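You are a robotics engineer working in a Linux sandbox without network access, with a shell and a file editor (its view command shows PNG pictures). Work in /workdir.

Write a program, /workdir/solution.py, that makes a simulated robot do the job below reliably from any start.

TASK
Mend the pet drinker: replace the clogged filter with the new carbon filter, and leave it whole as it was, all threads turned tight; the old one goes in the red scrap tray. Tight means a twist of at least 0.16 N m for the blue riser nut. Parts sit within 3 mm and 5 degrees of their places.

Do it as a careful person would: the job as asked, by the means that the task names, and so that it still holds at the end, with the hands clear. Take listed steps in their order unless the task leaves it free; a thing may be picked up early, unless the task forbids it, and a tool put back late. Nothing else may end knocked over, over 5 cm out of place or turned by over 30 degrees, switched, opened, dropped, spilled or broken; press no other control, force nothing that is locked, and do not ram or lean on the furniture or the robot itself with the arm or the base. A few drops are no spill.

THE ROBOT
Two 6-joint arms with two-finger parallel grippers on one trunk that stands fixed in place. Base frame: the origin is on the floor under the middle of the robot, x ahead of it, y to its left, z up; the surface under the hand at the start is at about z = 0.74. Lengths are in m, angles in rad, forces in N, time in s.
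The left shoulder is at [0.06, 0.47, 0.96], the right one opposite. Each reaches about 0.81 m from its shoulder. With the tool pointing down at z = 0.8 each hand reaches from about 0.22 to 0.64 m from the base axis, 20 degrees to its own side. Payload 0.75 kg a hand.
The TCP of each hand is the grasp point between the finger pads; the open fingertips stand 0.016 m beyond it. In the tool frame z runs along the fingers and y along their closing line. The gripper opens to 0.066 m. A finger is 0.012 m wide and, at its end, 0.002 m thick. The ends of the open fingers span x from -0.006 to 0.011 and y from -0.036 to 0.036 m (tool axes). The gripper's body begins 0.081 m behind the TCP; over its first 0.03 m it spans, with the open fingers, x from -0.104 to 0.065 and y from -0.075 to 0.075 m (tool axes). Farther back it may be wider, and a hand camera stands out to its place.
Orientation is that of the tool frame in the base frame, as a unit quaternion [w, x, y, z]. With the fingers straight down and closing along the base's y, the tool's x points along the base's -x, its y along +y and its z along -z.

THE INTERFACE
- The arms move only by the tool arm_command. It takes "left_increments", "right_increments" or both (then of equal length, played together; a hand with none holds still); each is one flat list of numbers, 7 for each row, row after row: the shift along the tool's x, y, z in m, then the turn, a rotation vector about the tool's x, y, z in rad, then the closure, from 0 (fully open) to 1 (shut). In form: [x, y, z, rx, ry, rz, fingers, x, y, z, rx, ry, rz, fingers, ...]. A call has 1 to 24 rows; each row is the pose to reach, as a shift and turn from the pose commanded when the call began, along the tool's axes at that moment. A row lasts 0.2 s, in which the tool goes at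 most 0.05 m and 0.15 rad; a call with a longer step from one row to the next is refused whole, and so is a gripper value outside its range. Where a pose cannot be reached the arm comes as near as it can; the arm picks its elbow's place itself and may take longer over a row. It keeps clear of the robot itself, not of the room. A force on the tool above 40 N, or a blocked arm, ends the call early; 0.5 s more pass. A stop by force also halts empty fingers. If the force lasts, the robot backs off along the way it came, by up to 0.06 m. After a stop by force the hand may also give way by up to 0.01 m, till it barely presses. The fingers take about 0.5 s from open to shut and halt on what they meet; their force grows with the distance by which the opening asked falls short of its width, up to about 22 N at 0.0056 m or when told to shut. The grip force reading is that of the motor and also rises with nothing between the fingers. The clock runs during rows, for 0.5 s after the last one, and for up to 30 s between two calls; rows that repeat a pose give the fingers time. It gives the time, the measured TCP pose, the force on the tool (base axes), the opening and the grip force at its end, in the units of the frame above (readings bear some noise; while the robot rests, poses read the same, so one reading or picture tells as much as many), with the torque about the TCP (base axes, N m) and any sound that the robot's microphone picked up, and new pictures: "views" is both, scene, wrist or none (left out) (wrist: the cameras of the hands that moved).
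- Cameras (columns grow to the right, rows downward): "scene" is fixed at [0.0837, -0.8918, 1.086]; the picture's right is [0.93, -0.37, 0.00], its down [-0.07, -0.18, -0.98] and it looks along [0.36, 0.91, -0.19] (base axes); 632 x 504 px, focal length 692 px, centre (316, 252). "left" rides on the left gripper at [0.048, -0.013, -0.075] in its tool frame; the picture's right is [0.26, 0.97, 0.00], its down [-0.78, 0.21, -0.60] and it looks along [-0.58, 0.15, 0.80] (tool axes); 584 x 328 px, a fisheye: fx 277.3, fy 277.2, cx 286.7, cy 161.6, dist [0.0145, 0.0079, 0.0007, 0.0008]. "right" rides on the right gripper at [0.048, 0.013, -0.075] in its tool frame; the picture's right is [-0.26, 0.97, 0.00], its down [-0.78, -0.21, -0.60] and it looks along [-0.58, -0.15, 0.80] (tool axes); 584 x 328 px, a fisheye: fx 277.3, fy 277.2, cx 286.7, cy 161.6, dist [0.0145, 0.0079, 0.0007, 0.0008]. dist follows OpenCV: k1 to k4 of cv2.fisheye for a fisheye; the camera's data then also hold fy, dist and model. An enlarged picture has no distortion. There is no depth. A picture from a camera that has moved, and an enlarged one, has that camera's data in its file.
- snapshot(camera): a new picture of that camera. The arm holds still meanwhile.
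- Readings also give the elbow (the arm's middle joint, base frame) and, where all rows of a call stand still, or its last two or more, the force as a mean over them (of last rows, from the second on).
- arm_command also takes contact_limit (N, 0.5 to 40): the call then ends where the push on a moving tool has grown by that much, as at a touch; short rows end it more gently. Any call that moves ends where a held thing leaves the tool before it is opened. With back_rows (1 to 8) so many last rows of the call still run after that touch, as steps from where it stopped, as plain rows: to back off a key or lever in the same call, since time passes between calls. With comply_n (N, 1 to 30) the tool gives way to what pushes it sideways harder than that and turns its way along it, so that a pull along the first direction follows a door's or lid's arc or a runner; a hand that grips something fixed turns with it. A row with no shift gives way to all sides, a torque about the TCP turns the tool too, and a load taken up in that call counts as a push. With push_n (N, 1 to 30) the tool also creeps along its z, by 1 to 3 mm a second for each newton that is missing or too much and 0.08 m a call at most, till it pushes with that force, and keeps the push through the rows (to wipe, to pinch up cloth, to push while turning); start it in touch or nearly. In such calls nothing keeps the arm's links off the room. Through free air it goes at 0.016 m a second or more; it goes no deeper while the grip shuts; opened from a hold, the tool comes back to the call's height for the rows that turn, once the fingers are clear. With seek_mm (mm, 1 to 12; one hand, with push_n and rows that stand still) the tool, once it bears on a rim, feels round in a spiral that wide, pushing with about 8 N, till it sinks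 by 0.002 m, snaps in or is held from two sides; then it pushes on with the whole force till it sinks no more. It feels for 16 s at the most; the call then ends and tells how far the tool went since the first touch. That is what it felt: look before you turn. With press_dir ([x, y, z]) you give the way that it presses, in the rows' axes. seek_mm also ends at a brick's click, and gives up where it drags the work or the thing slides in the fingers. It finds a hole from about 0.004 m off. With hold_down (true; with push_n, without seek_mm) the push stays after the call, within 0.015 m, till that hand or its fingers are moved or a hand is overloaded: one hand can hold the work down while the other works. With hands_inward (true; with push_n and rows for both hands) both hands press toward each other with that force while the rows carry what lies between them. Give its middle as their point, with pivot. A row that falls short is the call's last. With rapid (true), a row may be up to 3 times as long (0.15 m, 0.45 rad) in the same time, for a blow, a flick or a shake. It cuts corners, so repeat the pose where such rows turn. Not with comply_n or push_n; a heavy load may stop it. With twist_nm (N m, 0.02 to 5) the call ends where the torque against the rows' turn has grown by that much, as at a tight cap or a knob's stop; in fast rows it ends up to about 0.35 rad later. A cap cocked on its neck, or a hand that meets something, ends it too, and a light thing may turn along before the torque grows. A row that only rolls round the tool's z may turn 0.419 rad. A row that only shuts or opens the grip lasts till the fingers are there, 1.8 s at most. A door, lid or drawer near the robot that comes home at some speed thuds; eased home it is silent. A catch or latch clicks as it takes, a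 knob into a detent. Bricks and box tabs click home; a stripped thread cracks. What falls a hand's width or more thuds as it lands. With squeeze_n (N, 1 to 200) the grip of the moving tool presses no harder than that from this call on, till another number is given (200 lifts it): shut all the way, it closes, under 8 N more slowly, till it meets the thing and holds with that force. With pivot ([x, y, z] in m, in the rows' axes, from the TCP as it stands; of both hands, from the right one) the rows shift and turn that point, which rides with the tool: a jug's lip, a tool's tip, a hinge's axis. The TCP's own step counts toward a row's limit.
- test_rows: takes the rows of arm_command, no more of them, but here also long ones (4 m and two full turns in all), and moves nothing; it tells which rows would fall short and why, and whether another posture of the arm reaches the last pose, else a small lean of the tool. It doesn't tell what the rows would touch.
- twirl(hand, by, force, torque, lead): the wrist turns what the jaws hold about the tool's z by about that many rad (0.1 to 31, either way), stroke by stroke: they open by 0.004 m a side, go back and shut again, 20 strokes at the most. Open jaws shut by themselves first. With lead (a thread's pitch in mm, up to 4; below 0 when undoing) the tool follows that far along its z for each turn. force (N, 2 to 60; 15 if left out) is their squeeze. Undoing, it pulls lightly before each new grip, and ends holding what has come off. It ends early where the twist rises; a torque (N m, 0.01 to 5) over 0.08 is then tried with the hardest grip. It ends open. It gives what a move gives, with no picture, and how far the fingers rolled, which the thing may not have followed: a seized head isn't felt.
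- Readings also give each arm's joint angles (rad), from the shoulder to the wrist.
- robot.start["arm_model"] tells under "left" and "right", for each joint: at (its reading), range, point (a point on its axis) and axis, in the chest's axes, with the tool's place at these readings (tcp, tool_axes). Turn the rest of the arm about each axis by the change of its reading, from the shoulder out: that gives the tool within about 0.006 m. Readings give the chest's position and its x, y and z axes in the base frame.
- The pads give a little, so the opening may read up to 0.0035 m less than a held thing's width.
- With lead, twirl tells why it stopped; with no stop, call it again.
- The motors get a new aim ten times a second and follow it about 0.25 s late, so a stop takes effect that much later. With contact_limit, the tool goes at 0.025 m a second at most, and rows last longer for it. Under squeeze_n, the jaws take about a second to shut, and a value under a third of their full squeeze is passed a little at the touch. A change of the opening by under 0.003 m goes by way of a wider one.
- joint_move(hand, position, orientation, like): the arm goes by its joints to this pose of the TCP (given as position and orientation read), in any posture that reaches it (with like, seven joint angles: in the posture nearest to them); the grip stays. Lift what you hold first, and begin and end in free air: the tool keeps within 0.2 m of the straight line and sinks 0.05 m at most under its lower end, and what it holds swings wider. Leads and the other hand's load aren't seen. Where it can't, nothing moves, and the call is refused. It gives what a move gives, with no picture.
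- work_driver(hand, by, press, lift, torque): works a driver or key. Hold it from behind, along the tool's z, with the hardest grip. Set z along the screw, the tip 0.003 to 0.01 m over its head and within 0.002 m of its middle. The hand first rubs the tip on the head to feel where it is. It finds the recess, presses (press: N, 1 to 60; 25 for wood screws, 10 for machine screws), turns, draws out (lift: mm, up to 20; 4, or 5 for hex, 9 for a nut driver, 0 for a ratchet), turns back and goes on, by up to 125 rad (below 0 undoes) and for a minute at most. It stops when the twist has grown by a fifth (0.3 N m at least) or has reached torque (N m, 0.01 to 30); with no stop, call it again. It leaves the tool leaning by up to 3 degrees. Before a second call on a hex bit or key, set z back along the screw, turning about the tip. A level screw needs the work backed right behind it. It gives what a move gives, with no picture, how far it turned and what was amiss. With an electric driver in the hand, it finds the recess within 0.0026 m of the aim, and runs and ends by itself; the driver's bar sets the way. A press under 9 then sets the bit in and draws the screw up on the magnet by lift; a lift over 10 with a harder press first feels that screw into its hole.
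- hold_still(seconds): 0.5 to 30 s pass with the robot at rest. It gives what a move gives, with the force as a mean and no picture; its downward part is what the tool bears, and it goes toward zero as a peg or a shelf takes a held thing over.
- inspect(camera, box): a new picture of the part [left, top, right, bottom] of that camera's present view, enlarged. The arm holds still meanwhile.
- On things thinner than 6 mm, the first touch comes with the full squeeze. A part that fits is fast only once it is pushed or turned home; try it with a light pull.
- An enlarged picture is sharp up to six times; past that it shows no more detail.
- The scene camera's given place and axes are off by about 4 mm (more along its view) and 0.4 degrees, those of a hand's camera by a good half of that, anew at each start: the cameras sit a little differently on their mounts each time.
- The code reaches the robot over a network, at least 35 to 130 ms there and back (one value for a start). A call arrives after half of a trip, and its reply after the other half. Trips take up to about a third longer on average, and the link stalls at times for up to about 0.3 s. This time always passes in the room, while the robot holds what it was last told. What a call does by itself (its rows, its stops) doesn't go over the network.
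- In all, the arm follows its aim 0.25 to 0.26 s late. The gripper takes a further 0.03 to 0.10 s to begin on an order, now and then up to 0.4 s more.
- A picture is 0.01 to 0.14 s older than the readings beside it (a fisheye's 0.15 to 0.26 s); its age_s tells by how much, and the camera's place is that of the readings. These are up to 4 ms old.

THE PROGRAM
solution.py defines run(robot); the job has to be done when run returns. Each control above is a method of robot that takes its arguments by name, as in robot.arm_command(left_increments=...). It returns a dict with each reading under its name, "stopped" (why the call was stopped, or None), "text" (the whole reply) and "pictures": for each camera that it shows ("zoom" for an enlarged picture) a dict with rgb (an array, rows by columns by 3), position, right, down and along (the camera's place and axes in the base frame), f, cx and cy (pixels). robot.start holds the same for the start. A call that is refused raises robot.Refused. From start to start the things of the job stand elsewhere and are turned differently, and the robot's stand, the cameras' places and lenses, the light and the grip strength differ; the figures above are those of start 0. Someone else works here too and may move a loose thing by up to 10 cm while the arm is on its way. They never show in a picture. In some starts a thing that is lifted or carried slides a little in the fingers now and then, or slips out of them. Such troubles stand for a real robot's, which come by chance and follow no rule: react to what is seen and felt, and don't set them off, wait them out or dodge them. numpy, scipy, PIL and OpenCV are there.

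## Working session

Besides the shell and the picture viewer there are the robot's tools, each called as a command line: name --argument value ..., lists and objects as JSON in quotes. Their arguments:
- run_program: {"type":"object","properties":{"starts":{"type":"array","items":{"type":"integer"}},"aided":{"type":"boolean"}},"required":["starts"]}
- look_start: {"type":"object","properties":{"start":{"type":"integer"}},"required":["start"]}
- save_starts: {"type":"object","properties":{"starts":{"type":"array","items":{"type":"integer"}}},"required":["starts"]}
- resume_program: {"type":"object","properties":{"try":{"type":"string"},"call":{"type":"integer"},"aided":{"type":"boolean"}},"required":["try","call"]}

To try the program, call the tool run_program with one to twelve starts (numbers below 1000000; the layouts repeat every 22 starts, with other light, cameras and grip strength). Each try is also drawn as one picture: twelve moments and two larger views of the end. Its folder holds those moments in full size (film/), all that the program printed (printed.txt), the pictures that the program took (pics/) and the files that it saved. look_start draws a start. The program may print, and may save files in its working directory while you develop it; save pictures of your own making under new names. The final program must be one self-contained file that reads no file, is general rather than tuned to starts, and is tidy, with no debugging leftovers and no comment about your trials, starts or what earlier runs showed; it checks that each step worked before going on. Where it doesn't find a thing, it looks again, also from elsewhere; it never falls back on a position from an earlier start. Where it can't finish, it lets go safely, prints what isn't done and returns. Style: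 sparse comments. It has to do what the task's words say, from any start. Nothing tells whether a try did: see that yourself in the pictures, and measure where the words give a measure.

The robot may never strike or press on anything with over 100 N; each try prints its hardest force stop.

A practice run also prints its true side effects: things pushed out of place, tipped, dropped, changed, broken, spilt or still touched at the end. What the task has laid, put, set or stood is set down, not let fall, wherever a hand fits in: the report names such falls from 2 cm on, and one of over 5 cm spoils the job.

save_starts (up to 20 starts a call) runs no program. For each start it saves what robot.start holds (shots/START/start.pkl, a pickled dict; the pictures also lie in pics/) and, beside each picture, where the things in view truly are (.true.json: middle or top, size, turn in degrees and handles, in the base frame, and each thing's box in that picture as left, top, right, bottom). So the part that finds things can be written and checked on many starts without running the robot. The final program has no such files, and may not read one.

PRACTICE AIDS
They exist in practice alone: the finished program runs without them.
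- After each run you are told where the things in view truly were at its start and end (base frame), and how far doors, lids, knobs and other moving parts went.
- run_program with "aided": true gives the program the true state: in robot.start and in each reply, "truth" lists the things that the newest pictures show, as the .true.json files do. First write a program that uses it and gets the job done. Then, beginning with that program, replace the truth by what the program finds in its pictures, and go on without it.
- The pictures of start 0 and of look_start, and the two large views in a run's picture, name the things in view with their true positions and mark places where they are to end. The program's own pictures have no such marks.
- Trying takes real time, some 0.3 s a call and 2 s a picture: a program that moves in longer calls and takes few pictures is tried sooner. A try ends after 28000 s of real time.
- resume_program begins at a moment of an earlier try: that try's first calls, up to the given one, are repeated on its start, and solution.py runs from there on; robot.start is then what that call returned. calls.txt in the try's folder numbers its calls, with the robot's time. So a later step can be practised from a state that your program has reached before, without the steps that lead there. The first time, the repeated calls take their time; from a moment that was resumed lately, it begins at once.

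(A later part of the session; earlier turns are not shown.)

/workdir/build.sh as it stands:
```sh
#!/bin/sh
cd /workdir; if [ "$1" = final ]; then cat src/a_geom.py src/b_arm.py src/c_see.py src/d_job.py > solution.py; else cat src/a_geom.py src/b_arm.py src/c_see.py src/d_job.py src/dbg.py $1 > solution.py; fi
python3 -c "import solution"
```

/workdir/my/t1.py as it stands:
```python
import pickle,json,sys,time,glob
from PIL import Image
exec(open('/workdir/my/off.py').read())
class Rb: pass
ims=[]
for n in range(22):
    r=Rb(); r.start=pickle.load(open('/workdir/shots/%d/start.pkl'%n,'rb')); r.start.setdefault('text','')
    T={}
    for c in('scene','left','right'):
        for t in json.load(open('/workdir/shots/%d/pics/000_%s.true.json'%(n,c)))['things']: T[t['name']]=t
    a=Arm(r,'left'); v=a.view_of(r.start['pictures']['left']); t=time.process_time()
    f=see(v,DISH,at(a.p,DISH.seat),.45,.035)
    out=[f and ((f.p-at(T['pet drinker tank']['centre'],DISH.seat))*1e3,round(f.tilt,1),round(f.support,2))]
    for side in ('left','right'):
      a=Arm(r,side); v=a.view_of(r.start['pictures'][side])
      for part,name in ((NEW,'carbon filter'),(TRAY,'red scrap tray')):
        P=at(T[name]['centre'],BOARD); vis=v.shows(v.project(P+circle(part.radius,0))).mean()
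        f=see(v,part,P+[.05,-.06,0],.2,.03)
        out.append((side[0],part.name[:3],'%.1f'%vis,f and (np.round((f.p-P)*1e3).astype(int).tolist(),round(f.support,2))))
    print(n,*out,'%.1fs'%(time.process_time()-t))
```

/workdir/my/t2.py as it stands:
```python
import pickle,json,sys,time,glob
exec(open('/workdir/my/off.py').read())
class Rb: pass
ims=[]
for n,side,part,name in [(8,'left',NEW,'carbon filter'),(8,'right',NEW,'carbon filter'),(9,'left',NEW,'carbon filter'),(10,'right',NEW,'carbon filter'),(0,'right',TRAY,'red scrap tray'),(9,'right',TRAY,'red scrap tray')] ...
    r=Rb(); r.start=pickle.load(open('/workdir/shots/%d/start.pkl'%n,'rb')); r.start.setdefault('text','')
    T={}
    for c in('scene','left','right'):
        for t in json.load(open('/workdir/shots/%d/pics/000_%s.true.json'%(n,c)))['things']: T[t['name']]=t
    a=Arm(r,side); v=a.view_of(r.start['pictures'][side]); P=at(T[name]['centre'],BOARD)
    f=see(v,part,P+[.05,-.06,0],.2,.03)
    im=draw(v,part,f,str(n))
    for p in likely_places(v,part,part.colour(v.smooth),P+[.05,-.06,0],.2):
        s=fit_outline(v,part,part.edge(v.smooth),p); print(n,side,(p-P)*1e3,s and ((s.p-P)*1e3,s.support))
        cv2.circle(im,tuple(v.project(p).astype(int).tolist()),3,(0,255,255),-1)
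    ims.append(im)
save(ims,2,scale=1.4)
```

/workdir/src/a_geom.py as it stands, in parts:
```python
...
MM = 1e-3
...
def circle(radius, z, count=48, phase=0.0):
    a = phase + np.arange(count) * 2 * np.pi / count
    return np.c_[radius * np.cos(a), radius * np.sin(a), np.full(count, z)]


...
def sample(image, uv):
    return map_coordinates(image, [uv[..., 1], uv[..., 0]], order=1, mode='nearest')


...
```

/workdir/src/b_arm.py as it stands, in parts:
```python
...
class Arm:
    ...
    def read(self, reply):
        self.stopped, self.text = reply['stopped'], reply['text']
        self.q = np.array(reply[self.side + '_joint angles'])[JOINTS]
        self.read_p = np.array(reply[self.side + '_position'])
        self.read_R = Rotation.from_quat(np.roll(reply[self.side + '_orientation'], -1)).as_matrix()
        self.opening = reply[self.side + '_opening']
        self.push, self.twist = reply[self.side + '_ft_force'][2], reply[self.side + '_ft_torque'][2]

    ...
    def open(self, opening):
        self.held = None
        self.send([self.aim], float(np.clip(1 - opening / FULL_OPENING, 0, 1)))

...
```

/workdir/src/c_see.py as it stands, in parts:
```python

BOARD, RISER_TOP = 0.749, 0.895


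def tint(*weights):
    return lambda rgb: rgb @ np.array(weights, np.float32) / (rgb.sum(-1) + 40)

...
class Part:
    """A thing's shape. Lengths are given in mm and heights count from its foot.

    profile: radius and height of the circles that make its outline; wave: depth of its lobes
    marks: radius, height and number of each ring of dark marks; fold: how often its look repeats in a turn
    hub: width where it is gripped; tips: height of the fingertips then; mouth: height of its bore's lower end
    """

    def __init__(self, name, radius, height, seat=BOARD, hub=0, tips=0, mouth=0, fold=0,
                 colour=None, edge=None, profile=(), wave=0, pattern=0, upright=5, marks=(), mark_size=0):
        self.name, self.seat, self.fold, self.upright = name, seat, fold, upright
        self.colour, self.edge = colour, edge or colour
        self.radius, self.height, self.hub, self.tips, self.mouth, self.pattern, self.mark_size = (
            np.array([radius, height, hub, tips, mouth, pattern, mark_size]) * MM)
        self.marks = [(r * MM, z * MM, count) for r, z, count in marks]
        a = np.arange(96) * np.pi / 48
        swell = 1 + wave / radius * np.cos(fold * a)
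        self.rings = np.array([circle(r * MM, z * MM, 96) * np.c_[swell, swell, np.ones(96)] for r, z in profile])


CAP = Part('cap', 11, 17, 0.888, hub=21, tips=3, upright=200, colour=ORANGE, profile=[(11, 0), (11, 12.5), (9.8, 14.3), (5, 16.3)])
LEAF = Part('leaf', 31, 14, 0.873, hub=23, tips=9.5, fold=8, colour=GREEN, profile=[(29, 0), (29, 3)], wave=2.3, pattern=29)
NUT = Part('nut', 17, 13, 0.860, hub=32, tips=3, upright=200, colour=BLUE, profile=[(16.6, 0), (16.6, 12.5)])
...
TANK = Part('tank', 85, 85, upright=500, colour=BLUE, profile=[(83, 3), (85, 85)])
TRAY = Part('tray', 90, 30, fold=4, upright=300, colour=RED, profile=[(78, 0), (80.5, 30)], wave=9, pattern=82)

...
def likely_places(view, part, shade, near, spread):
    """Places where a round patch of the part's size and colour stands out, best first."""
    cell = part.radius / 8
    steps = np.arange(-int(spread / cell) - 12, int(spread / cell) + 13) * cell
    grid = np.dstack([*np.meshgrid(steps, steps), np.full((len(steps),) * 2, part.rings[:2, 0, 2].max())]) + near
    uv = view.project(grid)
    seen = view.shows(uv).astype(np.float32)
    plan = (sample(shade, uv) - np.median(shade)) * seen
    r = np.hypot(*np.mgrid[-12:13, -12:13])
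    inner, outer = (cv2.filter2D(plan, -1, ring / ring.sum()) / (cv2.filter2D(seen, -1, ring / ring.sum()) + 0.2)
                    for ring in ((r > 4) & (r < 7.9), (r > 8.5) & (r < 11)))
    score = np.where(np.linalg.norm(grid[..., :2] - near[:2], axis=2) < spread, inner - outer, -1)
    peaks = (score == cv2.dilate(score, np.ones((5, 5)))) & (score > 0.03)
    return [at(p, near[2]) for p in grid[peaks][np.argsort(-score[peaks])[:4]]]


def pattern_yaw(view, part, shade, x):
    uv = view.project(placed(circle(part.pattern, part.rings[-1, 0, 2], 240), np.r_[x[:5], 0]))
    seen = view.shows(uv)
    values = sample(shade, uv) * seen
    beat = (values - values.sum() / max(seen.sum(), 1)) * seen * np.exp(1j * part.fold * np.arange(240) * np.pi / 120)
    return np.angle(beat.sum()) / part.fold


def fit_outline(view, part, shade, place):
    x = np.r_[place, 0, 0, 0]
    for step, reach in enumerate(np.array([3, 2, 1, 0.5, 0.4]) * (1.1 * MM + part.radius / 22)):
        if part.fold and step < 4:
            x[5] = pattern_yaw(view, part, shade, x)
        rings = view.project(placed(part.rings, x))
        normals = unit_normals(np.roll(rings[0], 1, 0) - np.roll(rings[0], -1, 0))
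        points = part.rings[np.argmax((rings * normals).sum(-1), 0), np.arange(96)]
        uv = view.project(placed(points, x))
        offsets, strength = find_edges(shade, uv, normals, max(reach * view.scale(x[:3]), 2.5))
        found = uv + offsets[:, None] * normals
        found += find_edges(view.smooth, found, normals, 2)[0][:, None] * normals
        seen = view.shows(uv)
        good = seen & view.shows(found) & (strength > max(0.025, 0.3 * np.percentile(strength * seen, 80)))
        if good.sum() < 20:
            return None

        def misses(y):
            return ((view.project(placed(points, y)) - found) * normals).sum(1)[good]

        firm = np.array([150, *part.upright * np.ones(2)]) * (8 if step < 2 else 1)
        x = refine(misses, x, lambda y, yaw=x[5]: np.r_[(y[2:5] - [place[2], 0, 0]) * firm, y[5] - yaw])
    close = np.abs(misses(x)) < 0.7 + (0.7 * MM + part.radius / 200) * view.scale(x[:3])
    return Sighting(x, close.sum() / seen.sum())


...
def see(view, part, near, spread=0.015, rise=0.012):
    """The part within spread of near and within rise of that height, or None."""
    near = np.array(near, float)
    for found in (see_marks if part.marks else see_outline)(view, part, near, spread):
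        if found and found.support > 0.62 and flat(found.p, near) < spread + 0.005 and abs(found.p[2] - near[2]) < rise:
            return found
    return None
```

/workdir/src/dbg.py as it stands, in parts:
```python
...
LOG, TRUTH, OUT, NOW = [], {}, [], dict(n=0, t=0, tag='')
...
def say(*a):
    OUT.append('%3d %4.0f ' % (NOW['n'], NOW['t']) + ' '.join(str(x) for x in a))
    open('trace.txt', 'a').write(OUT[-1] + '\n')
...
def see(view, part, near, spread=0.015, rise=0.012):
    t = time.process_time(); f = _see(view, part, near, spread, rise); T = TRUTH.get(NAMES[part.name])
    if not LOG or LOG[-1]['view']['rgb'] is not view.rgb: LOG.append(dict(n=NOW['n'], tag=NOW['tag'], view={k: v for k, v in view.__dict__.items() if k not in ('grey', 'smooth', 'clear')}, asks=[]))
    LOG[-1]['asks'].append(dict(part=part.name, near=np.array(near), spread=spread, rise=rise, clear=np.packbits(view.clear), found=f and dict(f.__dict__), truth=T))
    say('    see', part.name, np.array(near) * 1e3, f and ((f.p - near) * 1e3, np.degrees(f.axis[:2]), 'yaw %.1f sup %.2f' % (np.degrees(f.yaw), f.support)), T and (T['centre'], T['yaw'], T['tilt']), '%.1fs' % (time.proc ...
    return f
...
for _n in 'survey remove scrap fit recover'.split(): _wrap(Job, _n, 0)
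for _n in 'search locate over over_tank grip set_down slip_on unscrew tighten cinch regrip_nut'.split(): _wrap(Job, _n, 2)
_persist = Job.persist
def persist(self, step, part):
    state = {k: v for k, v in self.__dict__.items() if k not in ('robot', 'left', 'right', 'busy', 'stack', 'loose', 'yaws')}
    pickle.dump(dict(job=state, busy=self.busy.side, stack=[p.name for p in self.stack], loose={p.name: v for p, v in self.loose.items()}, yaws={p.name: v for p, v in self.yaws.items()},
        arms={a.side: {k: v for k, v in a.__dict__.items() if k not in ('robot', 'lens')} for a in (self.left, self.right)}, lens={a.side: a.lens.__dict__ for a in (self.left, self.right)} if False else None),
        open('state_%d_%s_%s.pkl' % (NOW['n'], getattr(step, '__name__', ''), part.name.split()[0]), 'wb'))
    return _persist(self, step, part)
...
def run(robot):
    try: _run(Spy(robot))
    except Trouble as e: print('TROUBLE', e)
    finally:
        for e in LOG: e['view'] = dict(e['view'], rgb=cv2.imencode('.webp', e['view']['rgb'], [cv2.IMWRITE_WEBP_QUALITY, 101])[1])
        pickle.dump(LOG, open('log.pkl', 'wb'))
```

View /workdir/my/a.png

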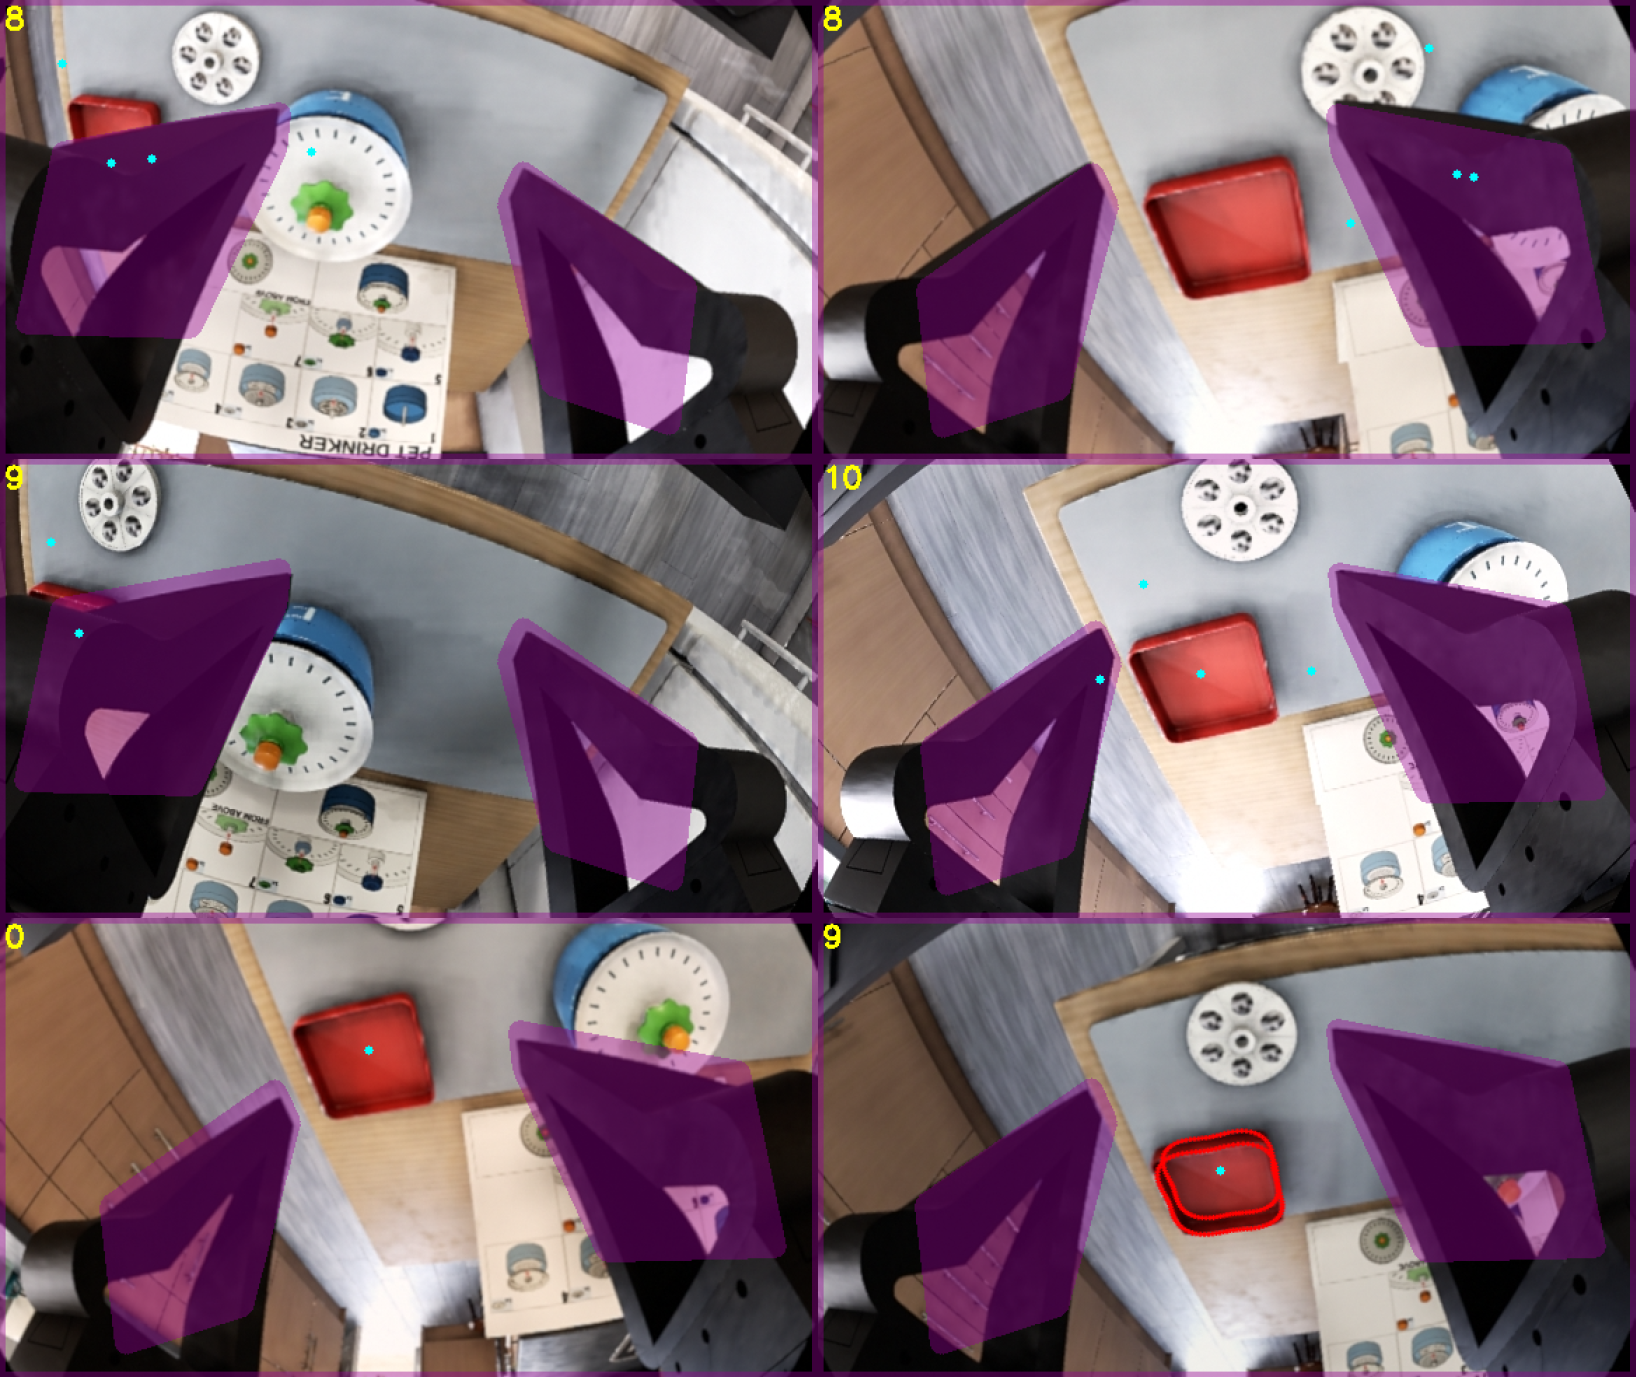

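```bash
cd /workdir; python3 - <<'EOF'
import re
s=open('src/c_see.py').read()
s=s.replace("profile: radius and height of the circles that make its outline; wave: depth of its lobes","profile: radius and height of the rings that make its outline; swell: their shape, if not round")
s=s.replace("profile=(), wave=0, pattern=0","profile=(), swell=1, pattern=0")
s=s.replace("""        a = np.arange(96) * np.pi / 48
        swell = 1 + wave / radius * np.cos(fold * a)
        self.rings = np.array([circle(r * MM, z * MM, 96) * np.c_[swell, swell, np.ones(96)] for r, z in profile])
""","""        self.rings = np.array([circle(r * MM * swell, z * MM, 96) for r, z in profile])
""")
s=s.replace("BOARD, RISER_TOP = 0.749, 0.895\n","""BOARD, RISER_TOP = 0.749, 0.895
ROUND = np.arange(96) * np.pi / 48
LOBED = 1 + 0.074 * np.cos(8 * ROUND)
SQUARE = (np.cos(ROUND + np.pi / 4) ** 12 + np.sin(ROUND + np.pi / 4) ** 12) ** (-1 / 12)
""")
s=s.replace("wave=2.3, pattern=29","swell=LOBED, pattern=29")
s=s.replace("profile=[(78, 0), (80.5, 30)], wave=9, pattern=82","profile=[(71.5, 0), (73, 30)], swell=SQUARE, pattern=84")
s=s.replace("plan = (sample(shade, uv) - np.median(shade)) * seen","values = sample(shade, uv)\n    plan = np.maximum(values - np.median(values[seen > 0] if seen.any() else 0), 0) * seen")
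s=s.replace("peaks][np.argsort(-score[peaks])[:4]]]","peaks][np.argsort(-score[peaks])[:5]]]")
open('src/c_see.py','w').write(s)
EOF
python3 my/t2.py 2>&1 | sed 's/np.float64//g';python3 my/t1.py 2>&1 | sed 's/np.float64//g' | cut -d')' -f4-
```

```text
8 left [-11.88   1.88   0.  ] (array([-12.53,  -0.51,  -0.28]), (1.0))
8 left [84.37 91.25  0.  ] (array([96.19, 91.61, -1.1 ]), (0.14583333333333334))
8 right [-11.88   1.88   0.  ] (array([-7.39, -0.95, -0.99]), (0.9594594594594594))
9 left [-5.   15.62  0.  ] (array([-4.59,  6.02, -4.8 ]), (1.0))
10 right [ -5.   -11.87   0.  ] (array([  1.86, -11.89,  -5.82]), (1.0))
0 right [-51.25  18.75   0.  ] (array([-34.02,   9.77, -34.37]), (0.8854166666666666))
9 right [-28.75   7.5    0.  ] (array([  0.87,   1.38, -20.25]), (0.9895833333333334))
 ('l', 'new', '0.5', ([-1, -14, 0], (1.0))) ('l', 'tra', '0.4', ([5, -5, -3], (0.95))) ('r', 'new', '0.4', None) ('r', 'tra', '1.0', None) 0.7s
 ('l', 'new', '0.4', None) ('l', 'tra', '0.5', ([25, 29, -1], (0.86))) ('r', 'new', '0.8', ([2, -12, 0], (1.0))) ('r', 'tra', '0.8', ([-4, -16, -6], (1.0))) 0.9s
 ('l', 'new', '0.0', None) ('l', 'tra', '0.9', ([-17, -26, 5], (1.0))) ('r', 'new', '0.4', ([1, 1, 0], (1.0))) ('r', 'tra', '0.9', ([-5, -10, -16], (0.92))) 0.7s
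 ('l', 'new', '0.2', None) ('l', 'tra', '0.6', ([-21, -27, -7], (0.99))) ('r', 'new', '0.7', ([4, 0, -1], (1.0))) ('r', 'tra', '1.0', ([8, -3, -5], (0.96))) 0.7s
 ('l', 'new', '0.0', None) ('l', 'tra', '0.7', ([0, -14, 0], (0.7))) ('r', 'new', '0.0', None) ('r', 'tra', '1.0', ([12, -2, -4], (0.94))) 0.5s
 ('l', 'new', '0.6', ([-12, 12, 0], (1.0))) ('l', 'tra', '0.4', ([-13, 14, -2], (0.8))) ('r', 'new', '0.6', ([-3, 2, -1], (1.0))) ('r', 'tra', '1.0', ([5, 7, -13], (0.99))) 0.8s
 ('l', 'new', '0.0', None) ('l', 'tra', '0.7', ([23, -10, 4], (0.86))) ('r', 'new', '0.3', ([-4, -2, 0], (1.0))) ('r', 'tra', '1.0', ([-2, -8, -8], (0.98))) 0.6s
 ('l', 'new', '0.7', ([39, 5, -10], (1.0))) ('l', 'tra', '0.4', ([-90, -189, 1], (0.63))) ('r', 'new', '0.6', ([-10, 10, 3], (1.0))) ('r', 'tra', '0.8', ([-1, 7, -20], (0.93))) 0.6s
 ('l', 'new', '1.0', ([-13, -1, 0], (1.0))) ('l', 'tra', '0.4', ([-8, 2, -7], (0.94))) ('r', 'new', '0.8', ([-7, -1, -1], (0.96))) ('r', 'tra', '1.0', ([-1, -1, -14], (0.99))) 0.6s
 ('l', 'new', '0.8', ([-5, 6, -5], (1.0))) ('l', 'tra', '0.3', None) ('r', 'new', '1.0', ([-8, 5, -3], (1.0))) ('r', 'tra', '1.0', ([1, 1, -20], (0.99))) 0.6s
 ('l', 'new', '0.2', ([7, 8, 0], (1.0))) ('l', 'tra', '0.5', None) ('r', 'new', '0.7', ([2, -12, -6], (1.0))) ('r', 'tra', '1.0', ([8, -8, -11], (0.99))) 0.7s
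 ('l', 'new', '0.0', None) ('l', 'tra', '0.5', ([-4, -21, 10], (0.89))) ('r', 'new', '0.2', None) ('r', 'tra', '0.9', ([-1, -8, -16], (1.0))) 0.6s
 ('l', 'new', '0.2', ([11, 25, -1], (1.0))) ('l', 'tra', '0.6', None) ('r', 'new', '0.6', ([-4, 19, 0], (1.0))) ('r', 'tra', '0.8', ([-3, 11, -16], (1.0))) 0.7s
 ('l', 'new', '0.7', ([5, 13, -6], (1.0))) ('l', 'tra', '0.5', None) ('r', 'new', '0.8', ([-5, -5, -4], (1.0))) ('r', 'tra', '1.0', ([1, -13, -24], (0.99))) 0.6s
 ('l', 'new', '0.7', ([-11, -24, 1], (1.0))) ('l', 'tra', '0.5', ([-13, -24, 6], (0.93))) ('r', 'new', '1.0', ([-16, 17, 0], (1.0))) ('r', 'tra', '1.0', ([-9, 13, -23], (0.88))) 0.6s
 ('l', 'new', '0.4', ([14, -11, 0], (1.0))) ('l', 'tra', '0.5', None) ('r', 'new', '0.0', None) ('r', 'tra', '0.9', ([8, -24, -4], (0.94))) 0.7s
 ('l', 'new', '0.4', ([-3, 2, -1], (1.0))) ('l', 'tra', '0.7', ([-2, -9, -21], (0.99))) ('r', 'new', '0.8', ([-11, 4, -2], (1.0))) ('r', 'tra', '1.0', ([-13, -3, -23], (1.0))) 0.5s
 ('l', 'new', '0.7', ([-6, 31, 0], (1.0))) ('l', 'tra', '0.5', ([-11, 59, -1], (0.83))) ('r', 'new', '0.8', ([4, -1, -2], (1.0))) ('r', 'tra', '0.8', ([3, -9, -4], (0.99))) 0.7s
 ('l', 'new', '0.5', ([15, -6, 0], (1.0))) ('l', 'tra', '0.6', ([9, -14, -13], (0.98))) ('r', 'new', '0.8', ([-1, 18, 4], (1.0))) ('r', 'tra', '0.8', ([8, 17, -8], (0.99))) 0.6s
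 ('l', 'new', '0.6', ([-4, 14, -2], (1.0))) ('l', 'tra', '0.5', ([-14, 29, 0], (0.72))) ('r', 'new', '0.7', ([7, 13, 5], (0.97))) ('r', 'tra', '1.0', ([7, 4, -8], (0.99))) 0.5s
 ('l', 'new', '0.3', ([-3, 14, -1], (1.0))) ('l', 'tra', '0.4', None) ('r', 'new', '0.4', ([-18, 10, 0], (1.0))) ('r', 'tra', '0.8', ([-11, 8, -30], (0.96))) 0.6s
 ('l', 'new', '0.4', ([-1, 23, -1], (1.0))) ('l', 'tra', '0.5', ([-7, 37, -1], (0.86))) ('r', 'new', '0.6', ([4, 0, -4], (1.0))) ('r', 'tra', '0.8', ([5, -8, -7], (1.0))) 0.6s
```

View /workdir/my/a.png

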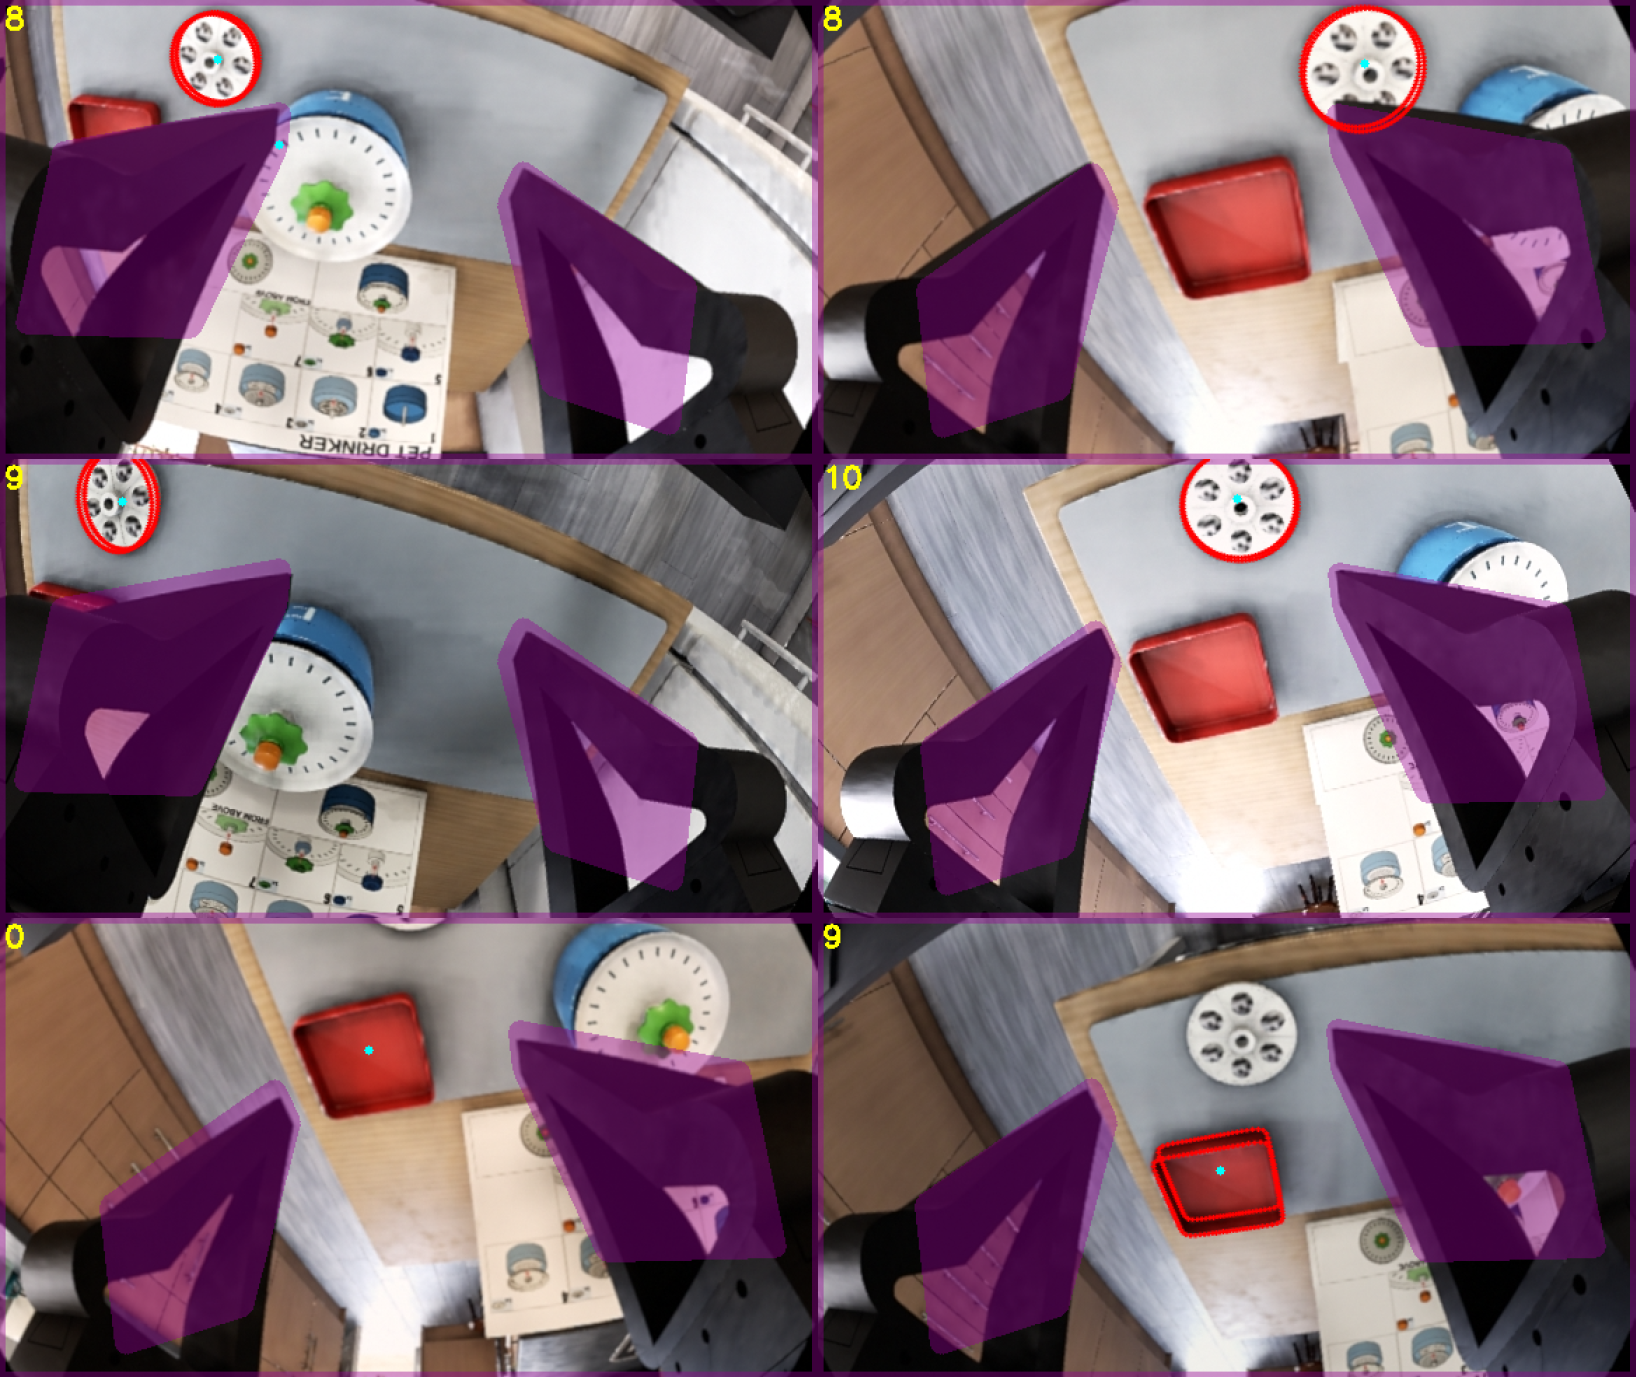

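```bash
cd /workdir; python3 - <<'EOF'
s=open('src/c_see.py').read()
s=s.replace("profile=[(71.5, 0), (73, 30)]","profile=[(70, 0), (71, 30)]")
s=s.replace("close.sum() / seen.sum())","close.sum() / max(seen.sum(), 36))")
s=s.replace("""    near = np.array(near, float)
    for found""","""    near, enough = np.array(near, float), 0.62 if spread < 0.05 or part.marks else 0.75
    for found""")
s=s.replace("found.support > 0.62 and","found.support > enough and")
open('src/c_see.py','w').write(s)
s=open('src/dbg.py').read()
s=s.replace("""    if not LOG or LOG[-1]['view']['rgb'] is not view.rgb: LOG.append(dict(n=NOW['n'], tag=NOW['tag'], view={k: v for k, v in view.__dict__.items() if k not in ('grey', 'smooth', 'clear')}, asks=[]))
""","""    if NOW.get('rgb') is not view.rgb:
        NOW['rgb'] = view.rgb
        LOG.append(dict(n=NOW['n'], tag=NOW['tag'], view=dict({k: v for k, v in view.__dict__.items() if k not in ('grey', 'smooth', 'clear')}, rgb=cv2.imencode('.webp', view.rgb, [cv2.IMWRITE_WEBP_QUALITY, 97])[1]), asks=[]))
""")
s=s.replace("""        for e in LOG: e['view'] = dict(e['view'], rgb=cv2.imencode('.webp', e['view']['rgb'], [cv2.IMWRITE_WEBP_QUALITY, 101])[1])
""","")
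s=s.replace("T and (T['centre'], T['yaw'], T['tilt'])","T and (T.get('centre'), T.get('yaw'), T.get('tilt'))")
s=s.replace("if k not in ('robot', 'lens')} for a in (self.left, self.right)}, lens={a.side: a.lens.__dict__ for a in (self.left, self.right)} if False else None),","if k not in ('robot', 'lens')} for a in (self.left, self.right)}),")
s=s.replace("    except Trouble as e: print('TROUBLE', e)\n","    except Trouble as e: print('TROUBLE', e)\n    except Exception: say(traceback.format_exc()); print(traceback.format_exc()[-700:])\n")
s=s.replace("for _n in 'search locate over over_tank","for _n in 'search locate over over_tank let_go")
open('src/dbg.py','w').write(s)
EOF
./build.sh; python3 my/t1.py 2>&1 | sed 's/np.float64//g' | cut -d')' -f4- | head -8
```

```text
 ('l', 'new', '0.5', ([-1, -14, 0], (1.0))) ('l', 'tra', '0.4', ([1, 0, 3], (0.92))) ('r', 'new', '0.4', None) ('r', 'tra', '1.0', ([-38, 12, -25], (0.89))) 0.8s
 ('l', 'new', '0.4', None) ('l', 'tra', '0.5', ([23, 27, -1], (0.89))) ('r', 'new', '0.8', ([2, -12, 0], (1.0))) ('r', 'tra', '0.8', ([-8, -13, 1], (1.0))) 0.9s
 ('l', 'new', '0.0', None) ('l', 'tra', '0.9', ([-20, -17, 13], (1.0))) ('r', 'new', '0.4', ([1, 1, 0], (0.97))) ('r', 'tra', '0.9', ([-9, -8, -9], (0.94))) 0.7s
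 ('l', 'new', '0.2', None) ('l', 'tra', '0.6', ([-25, -19, 1], (1.0))) ('r', 'new', '0.7', ([4, 0, -1], (1.0))) ('r', 'tra', '1.0', ([2, -1, 3], (0.99))) 0.8s
 ('l', 'new', '0.0', None) ('l', 'tra', '0.7', None) ('r', 'new', '0.0', None) ('r', 'tra', '1.0', ([9, -1, 3], (0.97))) 0.6s
 ('l', 'new', '0.6', ([-12, 12, 0], (1.0))) ('l', 'tra', '0.4', ([-14, 9, -4], (0.78))) ('r', 'new', '0.6', ([-3, 2, -1], (1.0))) ('r', 'tra', '1.0', ([0, 9, -6], (0.99))) 0.8s
 ('l', 'new', '0.0', None) ('l', 'tra', '0.7', ([19, -2, 12], (0.85))) ('r', 'new', '0.3', None) ('r', 'tra', '1.0', ([-6, -7, -2], (0.96))) 0.7s
 ('l', 'new', '0.7', ([39, 5, -10], (1.0))) ('l', 'tra', '0.4', None) ('r', 'new', '0.6', ([-10, 10, 3], (1.0))) ('r', 'tra', '0.8', ([-5, 10, -13], (0.93))) 0.8s
```

run_program --starts '[0,1,3,9,16,19]' --aided true

```text
start 0: the program ran to its end; ended at 750 s after 497 calls; force stops 0; side effects: none; picture: runs/013_start0/film.png
truly, at the start (base frame, m): carbon filter middle [0.281, -0.16, 0.76], turned 135.0 degrees; steel hair sieve middle [0.43, 0.052, 0.832], turned -90.0 degrees; white drinking dish middle [0.43, 0.052, 0.851], turned -90.0 degrees; green leaf spout middle [0.43, 0.052, 0.88], turned -90.0 degrees; blue riser nut middle [0.43, 0.052, 0.866], turned -90.0 degrees; orange spout cap middle [0.43, 0.052, 0.896], turned -90.0 degrees; drinker scrap top [0.475, -0.258, 0.753], turned -90.0 degrees; pet drinker tank middle [0.43, 0.052, 0.822], turned -90.0 degrees; grey drinker board middle [0.4, 0.052, 0.744], turned -90.0 degrees; red scrap tray middle [0.475, -0.258, 0.764], turned -90.0 degrees
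truly, at the end (base frame, m): carbon filter middle [0.426, 0.054, 0.818], turned 153.0 degrees; steel hair sieve middle [0.426, 0.054, 0.832], turned -90.0 degrees; white drinking dish middle [0.426, 0.054, 0.851], turned -90.0 degrees; green leaf spout middle [0.426, 0.054, 0.88], turned -89.0 degrees; blue riser nut middle [0.425, 0.054, 0.866], turned 19.0 degrees; orange spout cap middle [0.425, 0.055, 0.897], turned -94.0 degrees; clogged filter middle [0.474, -0.252, 0.764], turned -88.0 degrees; drinker scrap top [0.475, -0.258, 0.753], turned -90.0 degrees; red scrap tray middle [0.475, -0.258, 0.764], turned -90.0 degrees; pet drinker tank middle [0.425, 0.054, 0.822], turned -88.0 degrees; grey drinker board middle [0.4, 0.052, 0.744], turned -90.0 degrees
the drinker is not where it was: trying again
the drinker is not where it was: trying again

start 1: the program ran to its end; ended at 43 s after 20 calls; force stops 0; side effects: none; picture: runs/013_start1/film.png
truly, at the start (base frame, m): carbon filter middle [0.445, 0.008, 0.76], turned -139.0 degrees; white drinking dish middle [0.43, 0.152, 0.851], turned -90.0 degrees; green leaf spout middle [0.43, 0.152, 0.88], turned -90.0 degrees; orange spout cap middle [0.43, 0.152, 0.896], turned -90.0 degrees; clogged filter middle [0.43, 0.152, 0.818], turned -90.0 degrees; drinker scrap top [0.475, -0.158, 0.753], turned -90.0 degrees; red scrap tray middle [0.475, -0.158, 0.764], turned -90.0 degrees; pet drinker tank middle [0.43, 0.152, 0.822], turned -90.0 degrees; grey drinker board middle [0.4, 0.152, 0.744], turned -90.0 degrees; pet drinker leaflet middle [0.69, 0.152, 0.873], turned -90.0 degrees
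truly, at the end (base frame, m): carbon filter middle [0.445, 0.008, 0.76], turned -139.0 degrees; steel hair sieve middle [0.43, 0.152, 0.832], turned -90.0 degrees; white drinking dish middle [0.43, 0.152, 0.851], turned -90.0 degrees; green leaf spout middle [0.43, 0.152, 0.88], turned -90.0 degrees; blue riser nut middle [0.43, 0.152, 0.866], turned -90.0 degrees; orange spout cap middle [0.43, 0.152, 0.896], turned -90.0 degrees; drinker scrap top [0.475, -0.158, 0.753], turned -90.0 degrees; pet drinker tank middle [0.43, 0.152, 0.822], turned -90.0 degrees; grey drinker board middle [0.4, 0.152, 0.744], turned -90.0 degrees; red scrap tray middle [0.475, -0.158, 0.764], turned -90.0 degrees; pet drinker leaflet middle [0.69, 0.152, 0.873], turned -90.0 degrees
TROUBLE the new filter is out of reach

start 3: the program ran to its end; ended at 741 s after 479 calls; force stops 0; side effects: none; picture: runs/013_start3/film.png
truly, at the start (base frame, m): carbon filter middle [0.311, 0.045, 0.76], turned 132.0 degrees; steel hair sieve middle [0.48, 0.202, 0.832], turned -90.0 degrees; white drinking dish middle [0.48, 0.202, 0.851], turned -90.0 degrees; green leaf spout middle [0.48, 0.202, 0.88], turned -90.0 degrees; blue riser nut middle [0.48, 0.202, 0.866], turned -90.0 degrees; orange spout cap middle [0.48, 0.202, 0.896], turned -90.0 degrees; drinker scrap top [0.525, -0.108, 0.753], turned -90.0 degrees; pet drinker tank middle [0.48, 0.202, 0.822], turned -90.0 degrees; grey drinker board middle [0.45, 0.202, 0.744], turned -90.0 degrees; red scrap tray middle [0.525, -0.108, 0.764], turned -90.0 degrees
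truly, at the end (base frame, m): carbon filter middle [0.477, 0.203, 0.818], turned 146.0 degrees; steel hair sieve middle [0.477, 0.203, 0.832], turned -92.0 degrees; white drinking dish middle [0.477, 0.203, 0.851], turned -94.0 degrees; green leaf spout middle [0.477, 0.203, 0.88], turned -92.0 degrees; blue riser nut middle [0.478, 0.203, 0.866], turned 10.0 degrees; orange spout cap middle [0.478, 0.203, 0.896], turned -91.0 degrees; clogged filter middle [0.526, -0.108, 0.764], turned -87.0 degrees; drinker scrap top [0.525, -0.108, 0.753], turned -90.0 degrees; pet drinker tank middle [0.478, 0.203, 0.822], turned -91.0 degrees; grey drinker board middle [0.45, 0.202, 0.744], turned -90.0 degrees; red scrap tray middle [0.525, -0.108, 0.764], turned -90.0 degrees
the drinker is not where it was: trying again

start 9: the program ran to its end; ended at 728 s after 455 calls; force stops 0; side effects: none; picture: runs/013_start9/film.png
truly, at the start (base frame, m): carbon filter middle [0.385, -0.04, 0.76], turned 17.0 degrees; steel hair sieve middle [0.53, 0.202, 0.832], turned -90.0 degrees; white drinking dish middle [0.53, 0.202, 0.851], turned -90.0 degrees; green leaf spout middle [0.53, 0.202, 0.88], turned -90.0 degrees; blue riser nut middle [0.53, 0.202, 0.866], turned -90.0 degrees; orange spout cap middle [0.53, 0.202, 0.896], turned -90.0 degrees; clogged filter middle [0.53, 0.202, 0.818], turned -90.0 degrees; drinker scrap top [0.575, -0.108, 0.753], turned -90.0 degrees; pet drinker tank middle [0.53, 0.202, 0.822], turned -90.0 degrees; grey drinker board middle [0.5, 0.202, 0.744], turned -90.0 degrees; red scrap tray middle [0.575, -0.108, 0.764], turned -90.0 degrees
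truly, at the end (base frame, m): carbon filter middle [0.525, 0.201, 0.818], turned 24.0 degrees; steel hair sieve middle [0.525, 0.2, 0.832], turned -93.0 degrees; white drinking dish middle [0.525, 0.201, 0.851], turned -94.0 degrees; green leaf spout middle [0.488, 0.32, 0.756], turned -120.0 degrees; blue riser nut middle [0.524, 0.2, 0.866], turned -15.0 degrees; orange spout cap middle [0.394, 0.388, 0.757], turned -89.0 degrees; clogged filter middle [0.576, -0.106, 0.764], turned -108.0 degrees; drinker scrap top [0.575, -0.108, 0.753], turned -90.0 degrees; pet drinker tank middle [0.524, 0.2, 0.822], turned -93.0 degrees; grey drinker board middle [0.5, 0.202, 0.744], turned -90.0 degrees; pet drinker leaflet middle [0.79, 0.202, 0.873], turned -90.0 degrees; red scrap tray middle [0.575, -0.108, 0.764], turned -90.0 degrees; white baking board middle [0.555, 0.202, 0.556], turned -90.0 degrees
the sieve sticks on the riser: trying again
the leaf slipped out of the fingers: trying again
TROUBLE the leaf cannot be reached or passed on

start 16: the program ran to its end; ended at 672 s after 418 calls; force stops 0; side effects: none; picture: runs/013_start16/film.png
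truly, at the start (base frame, m): carbon filter middle [0.324, 0.08, 0.76], turned 104.0 degrees; white drinking dish middle [0.43, 0.202, 0.851], turned -90.0 degrees; green leaf spout middle [0.43, 0.202, 0.88], turned -90.0 degrees; orange spout cap middle [0.43, 0.202, 0.896], turned -90.0 degrees; clogged filter middle [0.43, 0.202, 0.818], turned -90.0 degrees; drinker scrap top [0.475, -0.108, 0.753], turned -90.0 degrees; pet drinker tank middle [0.43, 0.202, 0.822], turned -90.0 degrees; grey drinker board middle [0.4, 0.202, 0.744], turned -90.0 degrees; red scrap tray middle [0.475, -0.108, 0.764], turned -90.0 degrees; pet drinker leaflet middle [0.69, 0.202, 0.873], turned -90.0 degrees
truly, at the end (base frame, m): carbon filter middle [0.43, 0.201, 0.818], turned 133.0 degrees; white drinking dish middle [0.43, 0.202, 0.851], turned -92.0 degrees; green leaf spout middle [0.43, 0.201, 0.88], turned -91.0 degrees; orange spout cap middle [0.43, 0.202, 0.896], turned -90.0 degrees; clogged filter middle [0.475, -0.105, 0.764], turned -90.0 degrees; drinker scrap top [0.475, -0.108, 0.753], turned -90.0 degrees; pet drinker tank middle [0.43, 0.202, 0.822], turned -91.0 degrees; grey drinker board middle [0.4, 0.202, 0.744], turned -90.0 degrees; red scrap tray middle [0.475, -0.108, 0.764], turned -90.0 degrees

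start 19: the program ran to its end; ended at 23 s after 11 calls; force stops 0; side effects: none; picture: runs/013_start19/film.png
truly, at the start (base frame, m): carbon filter middle [0.366, 0.062, 0.76], turned 112.0 degrees; white drinking dish middle [0.53, 0.152, 0.851], turned -90.0 degrees; green leaf spout middle [0.53, 0.152, 0.88], turned -90.0 degrees; orange spout cap middle [0.53, 0.152, 0.896], turned -90.0 degrees; clogged filter middle [0.53, 0.152, 0.818], turned -90.0 degrees; drinker scrap top [0.575, -0.158, 0.753], turned -90.0 degrees; pet drinker tank middle [0.53, 0.152, 0.822], turned -90.0 degrees; grey drinker board middle [0.5, 0.152, 0.744], turned -90.0 degrees; red scrap tray middle [0.575, -0.158, 0.764], turned -90.0 degrees
truly, at the end (base frame, m): carbon filter middle [0.366, 0.062, 0.76], turned 112.0 degrees; steel hair sieve middle [0.53, 0.152, 0.832], turned -90.0 degrees; white drinking dish middle [0.53, 0.152, 0.851], turned -90.0 degrees; green leaf spout middle [0.53, 0.152, 0.88], turned -90.0 degrees; blue riser nut middle [0.53, 0.152, 0.866], turned -90.0 degrees; orange spout cap middle [0.53, 0.152, 0.896], turned -90.0 degrees; drinker scrap top [0.575, -0.158, 0.753], turned -90.0 degrees; grey drinker board middle [0.5, 0.152, 0.744], turned -90.0 degrees; pet drinker tank middle [0.53, 0.152, 0.822], turned -90.0 degrees; red scrap tray middle [0.575, -0.158, 0.764], turned -90.0 degrees; pet drinker leaflet middle [0.79, 0.152, 0.873], turned -90.0 degrees
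TROUBLE the new filter is out of reach
```

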